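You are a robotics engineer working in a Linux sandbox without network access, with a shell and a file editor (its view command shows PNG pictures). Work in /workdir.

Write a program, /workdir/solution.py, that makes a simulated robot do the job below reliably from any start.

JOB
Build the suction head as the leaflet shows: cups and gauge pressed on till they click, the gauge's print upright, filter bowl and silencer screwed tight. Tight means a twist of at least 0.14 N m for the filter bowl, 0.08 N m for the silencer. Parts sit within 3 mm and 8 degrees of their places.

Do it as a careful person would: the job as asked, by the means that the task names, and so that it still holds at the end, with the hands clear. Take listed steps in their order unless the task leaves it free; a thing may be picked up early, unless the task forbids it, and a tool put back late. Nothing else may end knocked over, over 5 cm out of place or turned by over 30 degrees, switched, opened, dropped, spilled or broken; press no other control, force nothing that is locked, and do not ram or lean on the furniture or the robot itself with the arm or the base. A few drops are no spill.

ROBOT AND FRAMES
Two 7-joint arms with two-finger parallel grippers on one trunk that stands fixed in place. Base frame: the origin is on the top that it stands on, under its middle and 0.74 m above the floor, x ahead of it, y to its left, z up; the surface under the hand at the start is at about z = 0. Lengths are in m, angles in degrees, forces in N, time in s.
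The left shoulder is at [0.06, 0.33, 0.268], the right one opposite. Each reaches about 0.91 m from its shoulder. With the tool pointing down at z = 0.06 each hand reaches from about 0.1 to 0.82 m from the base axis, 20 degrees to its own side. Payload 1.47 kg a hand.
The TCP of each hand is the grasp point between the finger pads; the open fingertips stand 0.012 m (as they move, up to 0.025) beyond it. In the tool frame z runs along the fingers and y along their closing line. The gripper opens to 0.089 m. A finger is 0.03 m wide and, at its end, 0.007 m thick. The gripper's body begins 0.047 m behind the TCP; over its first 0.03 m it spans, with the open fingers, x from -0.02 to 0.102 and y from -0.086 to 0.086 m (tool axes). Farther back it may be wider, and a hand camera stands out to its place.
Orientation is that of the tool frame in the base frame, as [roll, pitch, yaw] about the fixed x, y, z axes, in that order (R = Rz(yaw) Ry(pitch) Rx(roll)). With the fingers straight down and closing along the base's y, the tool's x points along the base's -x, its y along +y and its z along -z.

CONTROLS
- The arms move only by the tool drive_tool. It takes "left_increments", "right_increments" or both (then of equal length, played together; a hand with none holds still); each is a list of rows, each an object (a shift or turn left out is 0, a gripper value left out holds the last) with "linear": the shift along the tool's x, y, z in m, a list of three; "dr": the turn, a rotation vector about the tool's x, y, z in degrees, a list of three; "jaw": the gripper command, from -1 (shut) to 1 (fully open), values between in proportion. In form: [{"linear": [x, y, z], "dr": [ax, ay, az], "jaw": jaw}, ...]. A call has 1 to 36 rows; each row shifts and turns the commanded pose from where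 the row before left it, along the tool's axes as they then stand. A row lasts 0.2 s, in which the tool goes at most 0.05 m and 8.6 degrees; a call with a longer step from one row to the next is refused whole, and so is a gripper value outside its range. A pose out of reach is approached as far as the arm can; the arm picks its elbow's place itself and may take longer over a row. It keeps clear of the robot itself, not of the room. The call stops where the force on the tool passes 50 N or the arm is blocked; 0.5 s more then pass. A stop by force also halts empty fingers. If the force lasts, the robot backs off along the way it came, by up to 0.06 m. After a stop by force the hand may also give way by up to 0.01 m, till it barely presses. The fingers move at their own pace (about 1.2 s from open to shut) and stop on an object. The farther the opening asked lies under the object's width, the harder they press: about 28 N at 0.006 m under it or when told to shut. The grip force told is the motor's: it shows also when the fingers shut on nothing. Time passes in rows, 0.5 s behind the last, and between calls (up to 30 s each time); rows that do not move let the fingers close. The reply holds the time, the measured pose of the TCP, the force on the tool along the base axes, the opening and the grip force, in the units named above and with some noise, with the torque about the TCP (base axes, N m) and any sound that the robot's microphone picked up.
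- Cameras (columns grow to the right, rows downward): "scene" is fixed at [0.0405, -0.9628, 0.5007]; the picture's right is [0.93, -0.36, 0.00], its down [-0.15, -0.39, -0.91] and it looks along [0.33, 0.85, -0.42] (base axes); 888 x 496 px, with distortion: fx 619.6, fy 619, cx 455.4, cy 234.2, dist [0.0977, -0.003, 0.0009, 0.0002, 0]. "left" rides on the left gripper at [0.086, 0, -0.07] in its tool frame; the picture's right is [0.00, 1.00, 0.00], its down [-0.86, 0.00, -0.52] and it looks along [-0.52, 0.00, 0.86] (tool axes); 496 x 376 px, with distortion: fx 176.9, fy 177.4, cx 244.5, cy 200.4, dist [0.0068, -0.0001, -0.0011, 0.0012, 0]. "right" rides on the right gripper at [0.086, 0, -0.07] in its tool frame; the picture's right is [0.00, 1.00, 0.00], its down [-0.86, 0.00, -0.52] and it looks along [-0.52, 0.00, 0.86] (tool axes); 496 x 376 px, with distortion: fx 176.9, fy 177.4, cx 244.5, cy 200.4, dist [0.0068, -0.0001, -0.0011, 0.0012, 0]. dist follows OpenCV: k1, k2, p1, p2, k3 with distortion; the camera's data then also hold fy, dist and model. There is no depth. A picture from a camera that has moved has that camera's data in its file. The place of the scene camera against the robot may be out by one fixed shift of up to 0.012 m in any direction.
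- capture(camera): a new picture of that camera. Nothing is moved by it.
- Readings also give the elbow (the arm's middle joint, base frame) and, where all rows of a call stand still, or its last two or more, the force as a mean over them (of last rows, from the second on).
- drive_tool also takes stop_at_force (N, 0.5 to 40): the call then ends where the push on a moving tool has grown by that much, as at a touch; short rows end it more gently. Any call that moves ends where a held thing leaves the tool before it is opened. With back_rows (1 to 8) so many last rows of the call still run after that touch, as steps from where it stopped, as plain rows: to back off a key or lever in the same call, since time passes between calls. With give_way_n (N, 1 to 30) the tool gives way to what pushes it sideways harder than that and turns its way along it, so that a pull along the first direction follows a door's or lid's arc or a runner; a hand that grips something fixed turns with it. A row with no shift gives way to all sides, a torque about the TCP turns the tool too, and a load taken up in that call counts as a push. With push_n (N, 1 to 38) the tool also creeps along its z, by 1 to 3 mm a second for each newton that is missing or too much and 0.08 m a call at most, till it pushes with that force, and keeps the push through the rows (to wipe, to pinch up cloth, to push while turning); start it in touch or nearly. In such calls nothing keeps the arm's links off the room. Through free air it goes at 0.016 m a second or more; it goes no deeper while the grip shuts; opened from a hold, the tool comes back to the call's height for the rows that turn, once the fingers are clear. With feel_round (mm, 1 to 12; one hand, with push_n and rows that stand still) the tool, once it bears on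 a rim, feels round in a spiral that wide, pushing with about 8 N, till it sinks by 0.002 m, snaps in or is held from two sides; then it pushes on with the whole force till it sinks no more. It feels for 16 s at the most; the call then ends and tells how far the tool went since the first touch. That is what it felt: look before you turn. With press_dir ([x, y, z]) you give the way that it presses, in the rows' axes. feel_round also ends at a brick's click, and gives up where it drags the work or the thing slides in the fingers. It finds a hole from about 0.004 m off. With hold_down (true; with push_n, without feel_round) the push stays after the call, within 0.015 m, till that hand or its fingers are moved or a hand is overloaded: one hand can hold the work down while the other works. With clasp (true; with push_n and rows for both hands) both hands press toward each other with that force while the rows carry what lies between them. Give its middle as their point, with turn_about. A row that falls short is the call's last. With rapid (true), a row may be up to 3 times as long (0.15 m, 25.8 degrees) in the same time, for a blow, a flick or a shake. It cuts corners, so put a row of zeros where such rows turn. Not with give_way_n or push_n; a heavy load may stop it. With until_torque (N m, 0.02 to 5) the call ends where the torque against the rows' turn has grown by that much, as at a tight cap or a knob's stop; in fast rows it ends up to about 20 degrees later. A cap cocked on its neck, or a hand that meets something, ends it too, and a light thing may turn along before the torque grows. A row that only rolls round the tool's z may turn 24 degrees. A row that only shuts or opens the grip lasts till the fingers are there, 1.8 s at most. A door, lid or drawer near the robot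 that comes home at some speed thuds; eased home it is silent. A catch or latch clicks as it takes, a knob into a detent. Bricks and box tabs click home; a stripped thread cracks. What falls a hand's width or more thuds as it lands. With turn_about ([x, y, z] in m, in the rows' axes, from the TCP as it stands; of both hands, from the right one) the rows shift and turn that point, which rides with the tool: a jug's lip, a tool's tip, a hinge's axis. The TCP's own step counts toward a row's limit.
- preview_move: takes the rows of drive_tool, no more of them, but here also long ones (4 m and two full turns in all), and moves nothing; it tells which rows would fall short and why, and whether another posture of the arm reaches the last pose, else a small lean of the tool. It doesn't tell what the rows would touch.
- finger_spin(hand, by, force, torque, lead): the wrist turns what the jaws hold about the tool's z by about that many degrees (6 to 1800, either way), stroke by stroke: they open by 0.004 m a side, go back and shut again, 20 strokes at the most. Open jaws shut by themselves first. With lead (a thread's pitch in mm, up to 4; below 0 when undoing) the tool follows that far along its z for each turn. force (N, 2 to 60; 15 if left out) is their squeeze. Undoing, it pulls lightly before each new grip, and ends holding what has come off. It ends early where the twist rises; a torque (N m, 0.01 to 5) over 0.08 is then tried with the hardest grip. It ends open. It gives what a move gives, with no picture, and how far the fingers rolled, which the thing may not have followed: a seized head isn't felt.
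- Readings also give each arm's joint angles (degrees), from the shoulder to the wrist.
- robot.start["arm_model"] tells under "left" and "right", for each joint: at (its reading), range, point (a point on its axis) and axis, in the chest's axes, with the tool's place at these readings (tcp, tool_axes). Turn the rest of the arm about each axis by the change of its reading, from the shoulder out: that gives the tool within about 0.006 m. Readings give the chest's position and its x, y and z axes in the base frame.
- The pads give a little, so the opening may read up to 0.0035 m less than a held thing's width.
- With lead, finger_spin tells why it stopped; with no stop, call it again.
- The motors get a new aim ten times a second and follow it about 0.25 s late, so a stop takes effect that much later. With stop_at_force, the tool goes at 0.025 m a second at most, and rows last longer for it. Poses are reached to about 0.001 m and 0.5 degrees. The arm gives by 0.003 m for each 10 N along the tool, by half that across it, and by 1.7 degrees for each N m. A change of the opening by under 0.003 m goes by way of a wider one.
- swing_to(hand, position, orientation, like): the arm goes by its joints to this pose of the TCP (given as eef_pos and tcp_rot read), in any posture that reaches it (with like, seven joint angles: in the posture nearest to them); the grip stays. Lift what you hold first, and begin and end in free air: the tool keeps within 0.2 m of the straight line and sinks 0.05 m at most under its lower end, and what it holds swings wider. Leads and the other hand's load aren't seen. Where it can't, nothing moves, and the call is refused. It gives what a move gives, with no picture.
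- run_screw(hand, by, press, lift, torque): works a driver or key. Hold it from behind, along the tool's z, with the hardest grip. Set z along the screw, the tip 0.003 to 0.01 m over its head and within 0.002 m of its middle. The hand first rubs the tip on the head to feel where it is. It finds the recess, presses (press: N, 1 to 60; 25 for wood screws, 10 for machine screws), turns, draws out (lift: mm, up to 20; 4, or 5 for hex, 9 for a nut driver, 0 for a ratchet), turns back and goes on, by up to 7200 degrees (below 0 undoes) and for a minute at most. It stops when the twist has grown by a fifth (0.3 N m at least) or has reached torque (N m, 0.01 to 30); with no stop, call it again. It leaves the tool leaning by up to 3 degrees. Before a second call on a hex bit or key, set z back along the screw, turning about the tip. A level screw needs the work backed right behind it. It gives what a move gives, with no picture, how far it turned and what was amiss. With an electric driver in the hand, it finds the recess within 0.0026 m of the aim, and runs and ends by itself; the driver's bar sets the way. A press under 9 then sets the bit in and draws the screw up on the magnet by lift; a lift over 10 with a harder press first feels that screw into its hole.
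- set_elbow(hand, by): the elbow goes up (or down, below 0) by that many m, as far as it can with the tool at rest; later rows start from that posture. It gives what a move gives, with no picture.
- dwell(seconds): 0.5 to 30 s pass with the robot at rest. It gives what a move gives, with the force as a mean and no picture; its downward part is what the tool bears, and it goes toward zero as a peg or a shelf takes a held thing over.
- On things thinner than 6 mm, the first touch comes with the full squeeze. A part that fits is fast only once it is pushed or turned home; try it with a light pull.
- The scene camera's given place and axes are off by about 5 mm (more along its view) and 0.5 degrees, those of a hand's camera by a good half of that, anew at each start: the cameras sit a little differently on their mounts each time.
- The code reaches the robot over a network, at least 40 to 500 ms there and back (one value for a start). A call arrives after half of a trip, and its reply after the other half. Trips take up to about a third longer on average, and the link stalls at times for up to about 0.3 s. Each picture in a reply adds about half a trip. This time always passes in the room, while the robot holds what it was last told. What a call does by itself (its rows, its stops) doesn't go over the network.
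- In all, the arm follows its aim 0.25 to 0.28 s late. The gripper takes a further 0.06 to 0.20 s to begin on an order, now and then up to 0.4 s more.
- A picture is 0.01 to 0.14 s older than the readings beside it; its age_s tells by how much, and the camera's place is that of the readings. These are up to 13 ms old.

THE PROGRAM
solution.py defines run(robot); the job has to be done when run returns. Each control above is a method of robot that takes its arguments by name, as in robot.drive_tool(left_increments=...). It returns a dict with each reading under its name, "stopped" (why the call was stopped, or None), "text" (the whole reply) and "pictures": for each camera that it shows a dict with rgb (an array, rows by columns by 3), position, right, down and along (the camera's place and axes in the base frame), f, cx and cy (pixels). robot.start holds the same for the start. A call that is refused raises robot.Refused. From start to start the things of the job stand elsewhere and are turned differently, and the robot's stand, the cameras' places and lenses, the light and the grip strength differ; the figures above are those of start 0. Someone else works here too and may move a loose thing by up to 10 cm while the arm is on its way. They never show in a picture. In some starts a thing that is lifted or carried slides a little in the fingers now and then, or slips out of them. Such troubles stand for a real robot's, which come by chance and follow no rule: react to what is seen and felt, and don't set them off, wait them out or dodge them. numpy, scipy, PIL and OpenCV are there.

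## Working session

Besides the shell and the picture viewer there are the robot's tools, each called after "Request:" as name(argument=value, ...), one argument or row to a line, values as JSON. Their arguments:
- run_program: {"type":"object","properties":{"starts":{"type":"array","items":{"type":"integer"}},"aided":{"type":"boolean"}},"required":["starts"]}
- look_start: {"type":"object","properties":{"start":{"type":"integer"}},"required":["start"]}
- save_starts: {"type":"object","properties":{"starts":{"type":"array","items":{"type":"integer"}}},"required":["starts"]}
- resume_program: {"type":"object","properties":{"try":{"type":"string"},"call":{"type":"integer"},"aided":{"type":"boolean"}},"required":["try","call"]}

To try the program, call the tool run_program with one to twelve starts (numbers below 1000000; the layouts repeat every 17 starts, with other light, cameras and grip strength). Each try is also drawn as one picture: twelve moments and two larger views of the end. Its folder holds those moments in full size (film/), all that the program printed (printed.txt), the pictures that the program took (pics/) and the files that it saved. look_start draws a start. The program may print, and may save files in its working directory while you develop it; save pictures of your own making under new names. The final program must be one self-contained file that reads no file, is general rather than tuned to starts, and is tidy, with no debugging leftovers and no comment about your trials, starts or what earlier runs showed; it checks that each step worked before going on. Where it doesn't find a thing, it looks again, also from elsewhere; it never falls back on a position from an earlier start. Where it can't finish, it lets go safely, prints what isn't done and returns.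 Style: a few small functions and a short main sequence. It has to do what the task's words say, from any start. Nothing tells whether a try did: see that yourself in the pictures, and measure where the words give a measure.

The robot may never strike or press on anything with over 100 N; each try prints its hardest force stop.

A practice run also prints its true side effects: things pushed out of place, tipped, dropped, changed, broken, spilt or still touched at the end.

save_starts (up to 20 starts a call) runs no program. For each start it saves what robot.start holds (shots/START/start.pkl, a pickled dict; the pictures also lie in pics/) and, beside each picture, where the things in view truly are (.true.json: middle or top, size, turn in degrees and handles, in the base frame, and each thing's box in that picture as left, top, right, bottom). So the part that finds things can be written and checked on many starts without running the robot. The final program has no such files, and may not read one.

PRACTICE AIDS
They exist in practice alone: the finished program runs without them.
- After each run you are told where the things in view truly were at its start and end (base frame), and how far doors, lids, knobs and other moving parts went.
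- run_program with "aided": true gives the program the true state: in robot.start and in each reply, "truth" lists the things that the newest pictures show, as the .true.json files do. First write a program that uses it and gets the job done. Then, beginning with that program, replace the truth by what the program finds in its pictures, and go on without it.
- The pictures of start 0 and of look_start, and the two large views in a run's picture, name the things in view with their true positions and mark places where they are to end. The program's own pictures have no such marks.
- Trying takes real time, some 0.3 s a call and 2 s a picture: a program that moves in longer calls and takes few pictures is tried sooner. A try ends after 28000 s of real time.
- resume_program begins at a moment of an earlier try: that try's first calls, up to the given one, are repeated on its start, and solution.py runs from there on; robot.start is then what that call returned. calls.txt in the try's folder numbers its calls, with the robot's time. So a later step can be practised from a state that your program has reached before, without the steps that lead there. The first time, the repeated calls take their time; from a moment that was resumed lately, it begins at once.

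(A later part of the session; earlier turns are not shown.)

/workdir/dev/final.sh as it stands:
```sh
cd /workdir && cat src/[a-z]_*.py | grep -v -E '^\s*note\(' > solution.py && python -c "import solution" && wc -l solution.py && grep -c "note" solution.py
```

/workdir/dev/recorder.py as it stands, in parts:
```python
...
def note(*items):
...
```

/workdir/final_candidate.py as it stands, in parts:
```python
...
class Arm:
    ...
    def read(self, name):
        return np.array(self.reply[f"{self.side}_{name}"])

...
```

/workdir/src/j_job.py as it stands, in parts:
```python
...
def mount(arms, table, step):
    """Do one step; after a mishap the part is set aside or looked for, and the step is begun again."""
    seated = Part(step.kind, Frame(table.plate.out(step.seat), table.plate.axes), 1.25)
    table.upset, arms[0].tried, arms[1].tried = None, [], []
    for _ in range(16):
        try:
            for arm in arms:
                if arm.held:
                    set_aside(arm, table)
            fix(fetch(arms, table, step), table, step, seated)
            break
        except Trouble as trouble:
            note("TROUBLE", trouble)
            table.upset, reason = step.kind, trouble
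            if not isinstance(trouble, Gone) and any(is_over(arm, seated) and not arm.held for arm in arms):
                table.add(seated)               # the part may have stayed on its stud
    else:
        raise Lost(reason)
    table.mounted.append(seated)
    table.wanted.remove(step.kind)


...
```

```bash
cd /workdir; ls runs | tail -12; sed -n '270,305p' runs/024_start3010/calls.txt | cut -c1-260; cat src/e_arm.py
```

```text
023_start2014
023_start2015
023_start2016
024_start3001
024_start3002
024_start3004
024_start3006
024_start3008
024_start3010
024_start3013
024_start3014
025_start3010
270 514.5 s preview_move
271 518.2 s drive_tool
272 519.3 s drive_tool
273 521.0 s drive_tool
274 521.9 s drive_tool
275 522.8 s drive_tool
276 524.1 s drive_tool
277 525.9 s drive_tool
278 533.3 s drive_tool
279 535.0 s drive_tool
280 536.5 s drive_tool
281 538.5 s drive_tool
282 538.8 s preview_move
283 541.9 s drive_tool
284 543.5 s drive_tool
285 544.8 s drive_tool
286 546.5 s drive_tool
287 546.7 s capture
288 551.9 s preview_move
289 555.4 s drive_tool
290 556.5 s drive_tool
291 556.8 s capture
292 558.7 s drive_tool
293 560.8 s drive_tool
294 562.8 s drive_tool
295 564.5 s drive_tool
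296 564.8 s preview_move
297 568.4 s drive_tool
298 569.3 s drive_tool
299 570.2 s drive_tool
300 572.1 s drive_tool
301 573.8 s drive_tool
302 575.4 s drive_tool
303 577.4 s drive_tool
304 577.7 s preview_move
305 583.2 s drive_tool
# ---------------------------------------------------------------- the arms

OPEN = 0.089
CARRY = 0.175                                   # height of the hand on its ways
BACK = 0.075                                    # from this far behind a grasp the camera sees the part best
WRIST = 0.25                                    # the wrist is this far behind the TCP
BERTH = 0.22                                    # ways keep this far from the trunk and the arms' bases


class Arm:
    def __init__(self, robot, side):
        self.robot, self.side, self.reply, self.heard = robot, side, robot.start, ""
        model = robot.start["arm_model"][side]
        self.shoulder, self.shoulder_height = np.array(model["point"][0][:2]), robot.start["chest position"][2]
        self.base_sense, self.wrist_sense = np.sign([model["axis"][0][2], model["axis"][6][2] * -model["tool_axes"][2][2]])
        self.camera_error, self.parked, self.other = np.zeros(6), False, None
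        self.held = None                        # the part between the fingers, in the tool frame
        self.tried = []                         # the poses tried for the present step
        self.trail = []                         # the free poses that the hand has come through

    def read(self, name):
        return np.array(self.reply[f"{self.side}_{name}"])

    def frame(self):
        return Frame(self.read("eef_pos"), Rotation.from_euler("xyz", self.read("tcp_rot"), degrees=True).as_matrix())

    def distance(self, points):
        return length(points[..., :2] - self.shoulder)

    def bearing(self, points):
        return heading(points[..., :2] - self.shoulder)

    def twist(self, poses):
        """The yaw against the bearing from the shoulder; the wrist can turn it from about 0 to 360."""
        return poses[..., 3] - self.bearing(poses)

    def wrist(self):
        """How far the last joint is wound from its middle, in the sense of the yaw."""
        return self.wrist_sense * self.read("joint angles")[6]

    def pose(self):
        tool = self.frame()
        yaw, lean = np.degrees(np.arctan2([-tool.axes[0, 1], -tool.axes[2, 0]], [tool.axes[1, 1], -tool.axes[2, 2]]))
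        wound = self.bearing(tool.origin) + 180 + self.wrist()
        return np.array([*tool.origin, wound + wrap(yaw - wound), lean])

    def rows(self, poses, step=0.048, swing=8.4):
        rows, here = [], self.frame()
        for there in map(tool_frame, poses):
            shift, spin = here.into(there.origin), Rotation.from_matrix(here.axes.T @ there.axes).as_rotvec()
            count = int(max(length(shift) / step, np.degrees(length(spin)) / swing)) + 1
            rows += [{"linear": (shift / count @ turn(spin * k / count)).tolist(), "dr": np.degrees(spin / count).tolist()}
                     for k in range(count)]
            here = there
        return rows

    def drive(self, rows, **options):
        """Play the rows; returns why they were stopped, if they were."""
        for k in range(0, len(rows), 36):
            self.reply = self.robot.drive_tool(**{f"{self.side}_increments": rows[k:k + 36]}, **options)
            self.heard += str(self.reply.get("heard", ""))
            if self.held and (self.read("width") < 0.012 or "left the tool" in self.reply["text"]):
                self.grip(2 * self.held.kind.radius + 0.012)        # it may still hang by an edge
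                raise Trouble("the part slipped out of the fingers")
            if self.reply["stopped"]:
                return self.reply["stopped"]

    def reaches(self, poses):
        try:
            preview = self.robot.preview_move(**{f"{self.side}_increments": self.rows(poses, 9, 999)})
        except self.robot.Refused:
            return False
        return "every row is in reach" in preview["text"]

    def move(self, *poses, **options):
        return self.drive(self.rows(poses), **options)

    def settle(self, pose, within):
        """Go to a pose nearby and correct the small error with which a move ends."""
        for _ in range(4):
            self.move(pose)
            if length(self.pose()[:2] - pose[:2]) < within:
                break

    def withdraw(self):
        if self.pose()[2] < CARRY - 0.02:
            self.move(*way_up(self.pose()))

    def back_out(self):
        """Go back a stretch of the way that the hand came."""
        self.withdraw()
        self.move(*self.trail[:-13:-1])
        self.trail = self.trail[:-12]

    def is_wound_up(self):
        """Whether the upper arm or the forearm has rolled over, which narrows the reach."""
        return abs(self.read("joint angles")[[2, 4]]).max() > 110

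    def unwind(self):
        """Swing the arm into its usual posture, elbow up; the hand ends where it was."""
        pose = self.pose()
        usual = [self.base_sense * self.bearing(pose), -20, 0, 125, 0, 75, self.wrist_sense * wrap(self.twist(pose) - 180)]
        with suppress(self.robot.Refused):
            self.reply = self.robot.swing_to(hand=self.side, position=self.read("eef_pos").tolist(),
                                             orientation=self.read("tcp_rot").tolist(), like=list(map(float, usual)))

    def lower(self, depth, force):
        return self.drive([{"linear": (self.frame().axes[2] * -depth / 4).tolist()}] * 4, stop_at_force=force)

    def push(self, force, **options):
        self.drive([{}] * 5, push_n=force, **options)

    def grip(self, opening):
        self.held = None
        self.drive([{"jaw": float(min(2 * opening / OPEN - 1, 1))}])

    def spin(self, **options):
        self.held, self.reply = None, self.robot.finger_spin(hand=self.side, **options)
        return self.reply

    def look(self):
        return View(self.robot.capture(camera=self.side)["pictures"][self.side], self.camera_error)


def backed(pose, distance):
    return np.array([*tool_frame(pose).out(-UP * distance), *pose[3:]])


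def way_up(pose):
    """Back along the fingers, then up to the height of the ways."""
    x, y, z, yaw, lean = back = backed(pose, BACK)
    return back, np.array([x, y, max(z, CARRY), yaw, lean])


@lru_cache
def hand_points(opening):
    """Points on the fingers, the gripper's body, the camera and the wrist, in the tool frame."""
    tip = np.sqrt(0.055 ** 2 - (opening / 2 - 0.009) ** 2) - 0.030
    x, y, back = grid(np.linspace(-0.015, 0.015, 7), np.linspace(0, 1, 4), np.arange(0, 0.071, 0.005)).reshape(-1, 3).T
    finger = np.column_stack([x, opening / 2 + y * np.interp(back, [0, 0.025, 0.04, 0.055], [0.007, 0.012, 0.02, 0.04]), tip - back])
    blocks = [grid(np.linspace(*x, 7), np.linspace(-y, y, 8), z).reshape(-1, 3) for x, y, z in (
        ((-0.02, 0.02), 0.06, [-0.047]), ((0.02, 0.102), 0.04, [-0.047]),
        ((-0.04, 0.11), 0.05, [-0.077, -0.1, -0.12]), ((-0.05, 0.05), 0.05, [-0.145, -0.17, -0.2, -0.25]))]
    return np.vstack([finger, finger * [1, -1, 1], *blocks])


def hand_at(pose, opening=OPEN):
    """Points on the hand in this pose, and on the forearm's end, which may hang well under the wrist."""
    forearm = backed(pose, WRIST + 0.01)[:3] + ring(np.resize([0.12, 0.05, 0.12, 0.085], 48), -0.12, np.arange(48) * np.pi / 24)
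    return np.vstack([tool_frame(pose).out(hand_points(opening)), forearm[forearm[:, 2] < 0.12]])


def hand_into(pose, opening):
    """Points that the hand passes on its last stretch to this pose, which runs along the fingers."""
    return np.vstack([hand_at(backed(pose, back), opening) for back in np.linspace(0, BACK, 4 if abs(pose[4]) > 5 else 1)])


def upright(pose):
    """The pose with the fingers straight down and the wrist over the same spot."""
    return np.array([*backed(pose, WRIST)[:2], *pose[2:4], 0])


def route(arm, table, goal):
    """Poses that lead to over the goal: with the hand upright, round the front of the robot and over what is in the way."""
    here, opening = arm.pose(), round(float(arm.read("width")), 2)
    start, end = upright(here), upright(goal)
    twists = arm.twist(start), arm.twist(end)
    count = min(int(max(length(end[:2] - start[:2]) / 0.04, np.ptp(twists) / 7, abs(end - start)[3] / 7)) + 2, 28)
    way = np.linspace(start, end, count)
    for x, y, *_ in table.robot_posts:
        berth = BERTH ** 2 - (way[:, 1] - y) ** 2
        way[:, 0] = np.maximum(way[:, 0], np.where(berth > 0, x + np.sqrt(abs(berth)), -1))
    way[:, 3] = arm.bearing(way) + np.linspace(*twists, count)
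    first, last = (np.linspace(pose, free, 2 + round(abs(pose[4]) / 30))[:-1] for pose, free in ((here, way[0]), (goal, way[-1])))
    way = np.vstack([first[1:], way, last[::-1]])
    way[:, 2] = np.maximum(way[:, 2], CARRY)
    for pose in way:
        while table.clearance(hand_at(pose, opening)) < 0.015:
            pose[2] += 0.02
            if pose[2] > 0.4:
                return None
    return list(way)


def travel(arm, table, goal, *then):
    """Go to the goal if the way there is free and in reach, and so are the poses `then`."""
    arm.withdraw()
    way = route(arm, table, goal)
    if way is None or not arm.reaches([*way, goal, *then]):
        return False
    arm.trail, arm.parked = arm.trail + way, False
    return not arm.move(*way, goal) and length(arm.pose()[:3] - goal[:3]) < 0.02


def park(arm, table):
    """Take the hand out to a roomy place at its own side, out of the other arm's way, and unwind the arm there."""
    if arm.parked:
        return
    bearings = np.sign(arm.shoulder[1]) * np.array([75, 95, 115, 135, 55])
    spots, twist = ring(0.38, 0.35, np.radians(bearings)) + [*arm.shoulder, 0], np.clip(arm.twist(arm.pose()), 60, 300)
    poses = np.column_stack([spots, bearings + twist, 0 * bearings])
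    for _ in range(3):
        if any(travel(arm, table, pose) for pose in sorted(poses, key=lambda pose: -min(table.clearance(hand_at(pose)), 0.2))):
            arm.unwind()
            arm.parked = True
            return
        arm.back_out()
```

```bash
cd /workdir; grep -n -i -E "click|^.*STEP|TROUBLE| at " runs/024_start3010/notes.txt | cut -c1-220 | sed -n '30,90p'; grep -l "click home" runs/02[234]*/notes.txt; grep -c "click home" runs/02[234]*/notes.txt
```

```text
67:229 436s at -0.009 snap [3.5, 1.9, -1.9]
68:229 436s at -0.009 snap [3.5, 1.9, -1.9]
69:231 439s STEP small cup [-55.0, -35.0, 58.0]
73:243 464s at 0.299 snap [-0.1, -2.1, -1.7]
74:243 464s at 0.299 snap [-0.1, -2.1, -1.7]
75:243 464s at 0.299 snap [-0.1, -2.1, -1.7]
76:245 466s STEP large cup [-122.0, 35.0, 72.0]
80:254 482s TROUBLE the part can't be mounted as it is held
85:276 524s at 8.31  [0.1, -0.8, 1.2]
86:277 526s at 8.51  [-0.2, -2.8, 4.0]
87:278 533s at -1.89  [-0.2, -0.8, 1.7]
88:280 536s TROUBLE the part doesn't click home
93:300 572s at 0.601  [-0.3, 0.4, 1.1]
94:300 572s at 0.601  [-0.3, 0.4, 1.1]
95:300 572s at 0.601  [-0.3, 0.4, 1.1]
96:302 575s TROUBLE the part doesn't click home
101:324 616s at 6.81  [0.0, -1.1, 0.1]
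102:325 618s at 4.81  [-1.2, -1.7, -0.2]
103:325 618s at 4.81  [-1.2, -1.7, -0.2]
104:328 623s STEP large cup [-122.0, -35.0, 72.0]
107:334 635s TROUBLE the fingers met something
112:350 663s at -0.008 snap [0.6, 2.3, -1.6]
113:350 663s at -0.008 snap [0.6, 2.3, -1.6]
114:350 663s at -0.008 snap [0.6, 2.3, -1.6]
115:352 666s STEP large cup [12.0, 35.0, 72.0]
119:367 689s at 8.2  [0.1, -0.4, 0.3]
120:368 691s at 0.998  [0.0, -0.2, 1.8]
121:368 691s at 0.998  [0.0, -0.2, 1.8]
122:371 695s STEP large cup [12.0, -35.0, 72.0]
126:385 718s at 1.9  [2.9, 2.0, -2.6]
127:385 718s at 1.9  [2.9, 2.0, -2.6]
128:385 718s at 1.9  [2.9, 2.0, -2.6]
129:388 723s STEP filter element [82.0, 28.0, 44.5]
135:401 745s TROUBLE the part slipped out of the fingers
140:410 758s TROUBLE the part can't be mounted as it is held
145:425 790s TROUBLE the part can't be mounted as it is held
150:445 827s at 6.79  [3.0, 2.3, -1.0]
151:446 828s at 2.99  [4.0, 1.6, 1.1]
152:446 828s at 2.99  [4.0, 1.6, 1.1]
153:448 832s STEP filter bowl [82.0, 28.0, 35.0]
158:461 854s TROUBLE the part slipped out of the fingers
171:496 938s TROUBLE the part can't be mounted as it is held
179:553 1021s TROUBLE the part can't be mounted as it is held
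186:574 1077s TROUBLE the part slipped out of the fingers
192:586 1114s TROUBLE the part can't be mounted as it is held
197:600 1142s TROUBLE the part can't be mounted as it is held
199:605 1160s TROUBLE the part slipped out of the fingers
204:614 1179s TROUBLE the part can't be mounted as it is held
209:635 1225s at 4.2  [2.2, 0.5, -3.8]
210:635 1225s at 4.2  [2.2, 0.5, -3.8]
211:635 1225s at 4.2  [2.2, 0.5, -3.8]
212:642 1306s spun 920.0 the twist at the wrist rose to the torque asked for None [0.3, 0.5, -3.9]
214:648 1315s STEP silencer [128.0, -32.0, 34.5]
220:661 1339s TROUBLE the part slipped out of the fingers
225:678 1378s at 4.0  [-1.5, 2.2, 0.9]
226:678 1378s at 4.0  [-1.5, 2.2, 0.9]
227:678 1378s at 4.0  [-1.5, 2.2, 0.9]
230:704 1477s STEP gauge [70.0, -35.0, 34.5]
236:722 1505s at -0.405 snap [4.0, 4.0, -5.8]
237:722 1505s at -0.405 snap [4.0, 4.0, -5.8]
238:722 1505s at -0.405 snap [4.0, 4.0, -5.8]
runs/023_start2012/notes.txt
runs/023_start2015/notes.txt
runs/024_start3010/notes.txt
runs/022_start2000/notes.txt:0
runs/022_start2001/notes.txt:0
runs/022_start2002/notes.txt:0
runs/022_start2003/notes.txt:0
runs/022_start2004/notes.txt:0
runs/022_start2005/notes.txt:0
runs/022_start2006/notes.txt:0
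runs/022_start2007/notes.txt:0
runs/022_start2008/notes.txt:0
runs/023_start2009/notes.txt:0
runs/023_start2010/notes.txt:0
runs/023_start2011/notes.txt:0
runs/023_start2012/notes.txt:1
runs/023_start2013/notes.txt:0
runs/023_start2014/notes.txt:0
runs/023_start2015/notes.txt:1
runs/023_start2016/notes.txt:0
runs/024_start3001/notes.txt:0
runs/024_start3002/notes.txt:0
runs/024_start3004/notes.txt:0
runs/024_start3006/notes.txt:0
runs/024_start3008/notes.txt:0
runs/024_start3010/notes.txt:2
runs/024_start3013/notes.txt:0
runs/024_start3014/notes.txt:0
```

```bash
cd /workdir/dev && python - <<'E'
from ed import *
import inspect as I
print(I.getsource(sub))
E
cd /workdir; python - <<'E'
p='src/j_job.py'
s=open(p).read()
s=s.replace('''            note("TROUBLE", trouble)
''','''            note("TROUBLE", trouble)
            print(f"Trying the {step.kind.name} again: {trouble}.")
''')
open(p,'w').write(s)
E
sh dev/final.sh; sed -n 1,420p solution.py
```

```text
def sub(p,a,b):
    p='/workdir/src/'+p; s=open(p).read(); assert s.count(a)==1,(p,a,s.count(a)); open(p,'w').write(s.replace(a,b))

1217 solution.py
0
"""Build the suction head in the leaflet's order: sleeves, cups, filter element and bowl, silencer, gauge.

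The hand cameras find the plate and the parts by fitting their outlines to the pictures. Each part is looked at from
close by, taken, lowered over its stud by feel, and pressed till it clicks or screwed till the wrist measures the twist.
A part that has been moved or has fallen is looked for and set upright, and its step is begun again.
"""
from contextlib import suppress
from functools import lru_cache, partial
from itertools import product

import cv2
import numpy as np
from scipy.optimize import least_squares
from scipy.spatial.transform import Rotation

MM = 0.001
UP = np.array([0.0, 0.0, 1.0])
PLATE = np.array([146.5, 56.6, 34.5]) * MM      # half length, half width, height
LEAFLET_HALF_WIDTH, LEAFLET_SLOPE, LEAFLET_DEPTH = 0.21, np.radians(55), 0.2


class Trouble(Exception):
    """A step that didn't work and may be tried again."""


class Gone(Trouble):
    """A part isn't where it was thought to be."""


class Lost(Exception):
    """The job can't be taken further."""


# ---------------------------------------------------------------- geometry

def turn(vector):
    return Rotation.from_rotvec(vector).as_matrix()


def about_z(degrees):
    return turn([0, 0, np.radians(degrees)])


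def about_y(degrees):
    return turn([0, np.radians(degrees), 0])


def length(v):
    return np.linalg.norm(v, axis=-1)


def unit(v):
    return v / np.maximum(length(v), 1e-12)[..., None]


def wrap(degrees):
    return (degrees + 180) % 360 - 180


def ramp(x, low, high):
    return np.clip((x - low) / (high - low), 0, 1)


def grid(*ranges):
    return np.stack(np.meshgrid(*ranges, indexing="ij"), -1)


class Frame:
    def __init__(self, origin, axes=np.eye(3)):
        self.origin, self.axes = np.array(origin, float), axes

    def out(self, points):
        return points @ self.axes.T + self.origin

    def into(self, points):
        return (points - self.origin) @ self.axes

    def carry(self, frame):
        return Frame(self.out(frame.origin), self.axes @ frame.axes)

    def regard(self, frame):
        return Frame(self.into(frame.origin), self.axes.T @ frame.axes)


def on_table(x, y, yaw=0.0):
    return Frame([x, y, 0], about_z(yaw))


def tool_frame(pose):
    """A hand's pose is x, y, z, yaw and lean; with no lean the fingers point straight down."""
    return Frame(pose[:3], about_z(pose[3]) @ about_y(180 - pose[4]))


def heading(direction):
    return np.degrees(np.arctan2(direction[..., 1], direction[..., 0]))


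# ---------------------------------------------------------------- pictures

FINGER_ROW = 226                                # below this row the fingers may hide things


class View:
    """A hand camera's picture. `error` is the camera's shift and turn on its mount."""

    def __init__(self, picture, error):
        self.rgb, self.error = picture["rgb"].astype(np.float32), error
        self.focal, self.centre = np.array([picture["f"], picture["fy"]]), np.array([picture["cx"], picture["cy"]])
        self.dist = picture["dist"]
        axes = np.column_stack([picture["right"], picture["down"], picture["along"]])
        self.given = Frame(picture["position"], Rotation.from_matrix(axes).as_matrix())
        self.tint = tint_against_wood(self.rgb)

    @property
    def eye(self):
        return self.given.out(self.error[:3])

    def project(self, points):
        seen = (points - self.eye) @ (self.given.axes @ turn(self.error[3:]))
        x, y = np.moveaxis(np.clip(seen[..., :2] / np.maximum(seen[..., 2:], 1e-4), -3, 3), -1, 0)
        k1, k2, p1, p2, k3 = self.dist
        r2 = x * x + y * y
        radial = 1 + r2 * (k1 + r2 * (k2 + r2 * k3))
        bent = [x * radial + 2 * p1 * x * y + p2 * (r2 + 2 * x * x), y * radial + 2 * p2 * x * y + p1 * (r2 + 2 * y * y)]
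        return np.stack(bent, -1) * self.focal + self.centre


def tint_against_wood(rgb):
    """Per pixel: log red/green, log green/blue and log brightness, less those of the table's wood nearby."""
    log = np.log(cv2.GaussianBlur(rgb, (0, 0), 0.5) + 8)
    tint = np.dstack([log[..., 0] - log[..., 1], log[..., 1] - log[..., 2], log.mean(2)])
    lit = tint[:FINGER_ROW:2, ::2].reshape(-1, 3)
    lit = lit[lit[:, 2] >= np.percentile(lit[:, 2], 15)]
    warmth = lit[:, 0] + lit[:, 1]
    tint -= np.median(lit[abs(warmth - np.percentile(warmth, 85)) < 0.08], 0)
    wood = woodiness(tint)
    tint[..., 2] -= cv2.blur(wood * tint[..., 2], (61, 61)) / (cv2.blur(wood, (61, 61)) + 0.02)
    return tint


def woodiness(tint):
    return ramp(length(tint[..., :2]), 0.14, 0.07) * ramp(tint[..., 2], -0.9, -0.6)


def sample(image, pixels, smooth=cv2.INTER_LINEAR):
    """The image's values at these pixels; zero outside it."""
    rows = pixels.astype(np.float32).reshape(-1, pixels.shape[-2], 2)
    return cv2.remap(image, rows, None, smooth).reshape(pixels.shape[:-1] + image.shape[2:])


def greyness(tint):
    return ramp(-tint[..., 0] - tint[..., 1], 0.12, 0.26)


def best_match(views, level, template, yaws):
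    """Score, x, y and yaw of the best place for a template of (grey, dark) weights at this height."""
    step = 0.004
    spots = grid(np.arange(0, 0.9, step), np.arange(-0.7, 0.7, step), [level])[:, :, 0]
    looks = [np.dstack([2 * greyness(v.tint) - 1, ramp(-v.tint[..., 2], 0.3, 0.7), np.ones_like(v.tint[..., 0])]) for v in views]
    seen = sum(sample(look[:FINGER_ROW], view.project(spots)) for look, view in zip(looks, views))
    seen = seen / np.maximum(seen[..., 2:], 1)
    around, best = grid(*[np.arange(-62, 63) * step] * 2), (-np.inf,)
    for yaw in yaws:
        weights = template(*np.moveaxis(around @ about_z(yaw)[:2, :2], -1, 0))
        score = sum(cv2.filter2D(seen[..., k], -1, w, borderType=cv2.BORDER_CONSTANT) for k, w in enumerate(weights))
        at = np.unravel_index(score.argmax(), score.shape)
        best = max(best, (score[at], *spots[at][:2], yaw))
    return best


def share(mask):
    return mask / mask.sum()


def plate_template(u, v):
    outside = np.maximum(abs(u) - PLATE[0], abs(v) - PLATE[1])
    boss = np.hypot(u - 0.082, v - 0.028) < 0.016
    return share(outside < 0) - share(abs(outside - 0.014) < 0.01), 0.5 * share(boss)


def leaflet_template(u, v):
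    """The leaflet's foot edge and its two corners; the frame's origin is the middle of that edge."""
    beside, behind = abs(u) - LEAFLET_HALF_WIDTH, abs(v - 0.012) < 0.012
    edge = share(behind & (beside < 0)) - share((abs(v + 0.012) < 0.012) & (beside < 0))
    corners = share(behind & (abs(beside + 0.015) < 0.015)) - share(behind & (abs(beside - 0.015) < 0.015))
    return [0.75 * edge + 0.25 * corners]


# ---------------------------------------------------------------- fitting outlines to pictures

def hidden(profile, points, eye):
    """Which points a solid of revolution hides from the eye; all in the solid's frame."""
    ray = points[:, None] + unit(eye - points)[:, None] * np.arange(0.0005, 0.06, 0.001)[:, None]
    radius = np.interp(ray[..., 2], profile[:, 1], profile[:, 0], 0, 0)
    return (length(ray[..., :2]) < radius - 5e-5).any(1)


def ring(radius, height, angles):
    return np.stack(np.broadcast_arrays(radius * np.cos(angles), radius * np.sin(angles), height), -1)


def line(a, b, count):
    return a + (b - a) * np.arange(0.5, count)[:, None] / count, np.tile(unit(b - a), (count, 1))


def outline(profile, eye):
    """Points and tangents of the rims and flanks that the eye sees of a solid of revolution."""
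    angles = np.arange(24) * np.pi / 12
    pieces = [(ring(r, z, angles), ring(1, 0, angles + np.pi / 2)) for r, z in profile]
    for (r0, z0), (r1, z1) in zip(profile, profile[1:]):
        graze = (r0 + (r1 - r0) * (eye[2] - z0) / max(z1 - z0, 1e-6)) / length(eye[:2])
        if z1 - z0 > 0.003 and abs(graze) < 1:
            for angle in np.arctan2(eye[1], eye[0]) + np.arccos(graze) * np.array([-1, 1]):
                pieces.append(line(ring(r0, z0, angle), ring(r1, z1, angle), int((z1 - z0) / 0.003) + 1))
    points, tangents = map(np.vstack, zip(*pieces))
    seen = ~hidden(profile, points, eye)
    return points[seen], tangents[seen]


def nearest_edges(view, points, tangents, reach):
    """For each outline point: the edge within `reach` pixels across it, that direction, and the edge's weight."""
    pixels = view.project(points)
    across = unit(view.project(points + tangents * 1e-4) - pixels)[:, ::-1] * [1, -1]
    steps = np.arange(-reach - 1, reach + 1.01, 0.25)
    strip = sample(view.rgb, pixels[:, None] + across[:, None] * steps[:, None], cv2.INTER_CUBIC)
    slope = cv2.GaussianBlur(length(strip[:, 4:] - strip[:, :-4]), (5, 1), 1)
    before, peak, after, steps = slope[:, :-2], slope[:, 1:-1], slope[:, 2:], steps[3:-3]
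    worth = peak * (peak >= np.maximum(before, after)) * np.exp(-0.5 * (steps / reach) ** 2)
    best = np.arange(len(pixels)), worth.argmax(1)
    shift = steps[best[1]] + 0.125 * (before - after)[best] / np.minimum((before - 2 * peak + after)[best], -1e-6)
    inside = ((pixels > 4) & (pixels < np.array(view.rgb.shape[1::-1]) - 5)).all(1)
    weight = ramp(peak[best] / np.sqrt(abs(strip).mean((1, 2)) + 10), 0.4, 1.8) * inside * (worth[best] > 0)
    return pixels + across * np.clip(shift, -reach, reach)[:, None], across, weight


def fit_outline(views, shape, place, values, reaches, slack=np.inf):
    """Adjust `values` until the outline `shape(eye)`, put in the frame `place(values)`, lies on the pictures' edges.

    `slack` tells how far each value may be expected to stray. Also returns the share of the outline that is found.
    """
    first = values = np.array(values, float)
    for reach in reaches:
        frame, matches = place(values), []
        for view in views:
            points, tangents = shape(frame.into(view.eye))
            matches.append((view, points, *nearest_edges(view, frame.out(points), tangents @ frame.axes.T, reach)))

        def gaps(trial):
            moved = place(trial)
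            return np.concatenate([((view.project(moved.out(points)) - edges) * across).sum(1)
                                   for view, points, edges, across, _ in matches])

        weights = np.concatenate([match[-1] for match in matches])
        values = least_squares(lambda trial: np.append(gaps(trial) * weights, (trial - first) / slack), values,
                               loss="cauchy", f_scale=reach / 4, x_scale="jac", max_nfev=5).x
    edges = np.vstack([match[2] for match in matches])
    sides = (heading(edges - (edges.min(0) + edges.max(0)) / 2) // 45 % 8).astype(int)
    found = np.bincount(sides, np.sqrt(weights) * np.exp(-gaps(values) ** 2), 8) / np.maximum(np.bincount(sides, None, 8), 1)
    return values, np.mean(np.sqrt(found)) ** 2


def stem(top):
    return [(5.8, 34.5), (5.8, top - 10), (3.6, top - 10), (3.6, top)]


# Each stud's place on the plate and its profile (mm): six for the cups, then those of gauge, silencer and filter.
STUDS = [((u, v), stem(81 if u != -55 else 67)) for u in (-122, -55, 12) for v in (35, -35)] + [
    ((70, -35), [(4.8, 34.5), (4.8, 44.7)]), ((128, -32), [(4.6, 34.5), (4.6, 43.8)]),
    ((82, 28), [(16.8, 34.5), (16.8, 43), (5, 43), (5, 53)])]


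def plate_outline(eye):
    corners = PLATE * [[1, 1, 1], [-1, 1, 1], [-1, -1, 1], [1, -1, 1]]
    pieces = [line(a, b, 40) for a, b in zip(corners, np.roll(corners, 1, 0))]
    for spot, profile in STUDS:
        foot = np.append(spot, 0) * MM
        points, tangents = outline(np.array(profile) * MM, eye - foot)
        pieces.append((points + foot, tangents))
    return map(np.vstack, zip(*pieces))


def calibrate(arms, views, guess):
    """Fit the plate's place and the mounting of both hand cameras to pictures of the bare plate."""
    def place(values):
        for arm, error in zip(arms, values[3:].reshape(2, 6)):
            arm.camera_error[:] = error
        return on_table(*values[:3])

    slack = [0.1, 0.1, 30] + 2 * ([0.004] * 3 + [0.01] * 3)
    values = [*guess.origin[:2], heading(guess.axes[:, 0]), *np.zeros(12)]
    values, _ = fit_outline(views, plate_outline, place, values, (8, 6, 4, 3, 2, 1.5, 1.25), slack)
    found = [fit_outline([view], plate_outline, place, values, [1.25], slack=1e-9)[1] for view in views]
    if max(found) < 0.25:                       # not even the picture that shows it best agrees with the fit
        raise Lost("the plate doesn't look as it should")
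    return place(values)


# ---------------------------------------------------------------- the arms

OPEN = 0.089
CARRY = 0.175                                   # height of the hand on its ways
BACK = 0.075                                    # from this far behind a grasp the camera sees the part best
WRIST = 0.25                                    # the wrist is this far behind the TCP
BERTH = 0.22                                    # ways keep this far from the trunk and the arms' bases


class Arm:
    def __init__(self, robot, side):
        self.robot, self.side, self.reply, self.heard = robot, side, robot.start, ""
        model = robot.start["arm_model"][side]
        self.shoulder, self.shoulder_height = np.array(model["point"][0][:2]), robot.start["chest position"][2]
        self.base_sense, self.wrist_sense = np.sign([model["axis"][0][2], model["axis"][6][2] * -model["tool_axes"][2][2]])
        self.camera_error, self.parked, self.other = np.zeros(6), False, None
        self.held = None                        # the part between the fingers, in the tool frame
        self.tried = []                         # the poses tried for the present step
        self.trail = []                         # the free poses that the hand has come through

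    def read(self, name):
        return np.array(self.reply[f"{self.side}_{name}"])

    def frame(self):
        return Frame(self.read("eef_pos"), Rotation.from_euler("xyz", self.read("tcp_rot"), degrees=True).as_matrix())

    def distance(self, points):
        return length(points[..., :2] - self.shoulder)

    def bearing(self, points):
        return heading(points[..., :2] - self.shoulder)

    def twist(self, poses):
        """The yaw against the bearing from the shoulder; the wrist can turn it from about 0 to 360."""
        return poses[..., 3] - self.bearing(poses)

    def wrist(self):
        """How far the last joint is wound from its middle, in the sense of the yaw."""
        return self.wrist_sense * self.read("joint angles")[6]

    def pose(self):
        tool = self.frame()
        yaw, lean = np.degrees(np.arctan2([-tool.axes[0, 1], -tool.axes[2, 0]], [tool.axes[1, 1], -tool.axes[2, 2]]))
        wound = self.bearing(tool.origin) + 180 + self.wrist()
        return np.array([*tool.origin, wound + wrap(yaw - wound), lean])

    def rows(self, poses, step=0.048, swing=8.4):
        rows, here = [], self.frame()
        for there in map(tool_frame, poses):
            shift, spin = here.into(there.origin), Rotation.from_matrix(here.axes.T @ there.axes).as_rotvec()
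            count = int(max(length(shift) / step, np.degrees(length(spin)) / swing)) + 1
            rows += [{"linear": (shift / count @ turn(spin * k / count)).tolist(), "dr": np.degrees(spin / count).tolist()}
                     for k in range(count)]
            here = there
        return rows

    def drive(self, rows, **options):
        """Play the rows; returns why they were stopped, if they were."""
        for k in range(0, len(rows), 36):
            self.reply = self.robot.drive_tool(**{f"{self.side}_increments": rows[k:k + 36]}, **options)
            self.heard += str(self.reply.get("heard", ""))
            if self.held and (self.read("width") < 0.012 or "left the tool" in self.reply["text"]):
                self.grip(2 * self.held.kind.radius + 0.012)        # it may still hang by an edge
                raise Trouble("the part slipped out of the fingers")
            if self.reply["stopped"]:
                return self.reply["stopped"]

    def reaches(self, poses):
        try:
            preview = self.robot.preview_move(**{f"{self.side}_increments": self.rows(poses, 9, 999)})
        except self.robot.Refused:
            return False
        return "every row is in reach" in preview["text"]

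    def move(self, *poses, **options):
        return self.drive(self.rows(poses), **options)

    def settle(self, pose, within):
        """Go to a pose nearby and correct the small error with which a move ends."""
        for _ in range(4):
            self.move(pose)
            if length(self.pose()[:2] - pose[:2]) < within:
                break

    def withdraw(self):
        if self.pose()[2] < CARRY - 0.02:
            self.move(*way_up(self.pose()))

    def back_out(self):
        """Go back a stretch of the way that the hand came."""
        self.withdraw()
        self.move(*self.trail[:-13:-1])
        self.trail = self.trail[:-12]

    def is_wound_up(self):
        """Whether the upper arm or the forearm has rolled over, which narrows the reach."""
        return abs(self.read("joint angles")[[2, 4]]).max() > 110

    def unwind(self):
        """Swing the arm into its usual posture, elbow up; the hand ends where it was."""
        pose = self.pose()
        usual = [self.base_sense * self.bearing(pose), -20, 0, 125, 0, 75, self.wrist_sense * wrap(self.twist(pose) - 180)]
        with suppress(self.robot.Refused):
            self.reply = self.robot.swing_to(hand=self.side, position=self.read("eef_pos").tolist(),
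                                             orientation=self.read("tcp_rot").tolist(), like=list(map(float, usual)))

    def lower(self, depth, force):
        return self.drive([{"linear": (self.frame().axes[2] * -depth / 4).tolist()}] * 4, stop_at_force=force)

    def push(self, force, **options):
        self.drive([{}] * 5, push_n=force, **options)

    def grip(self, opening):
        self.held = None
        self.drive([{"jaw": float(min(2 * opening / OPEN - 1, 1))}])

    def spin(self, **options):
        self.held, self.reply = None, self.robot.finger_spin(hand=self.side, **options)
        return self.reply

    def look(self):
        return View(self.robot.capture(camera=self.side)["pictures"][self.side], self.camera_error)
```

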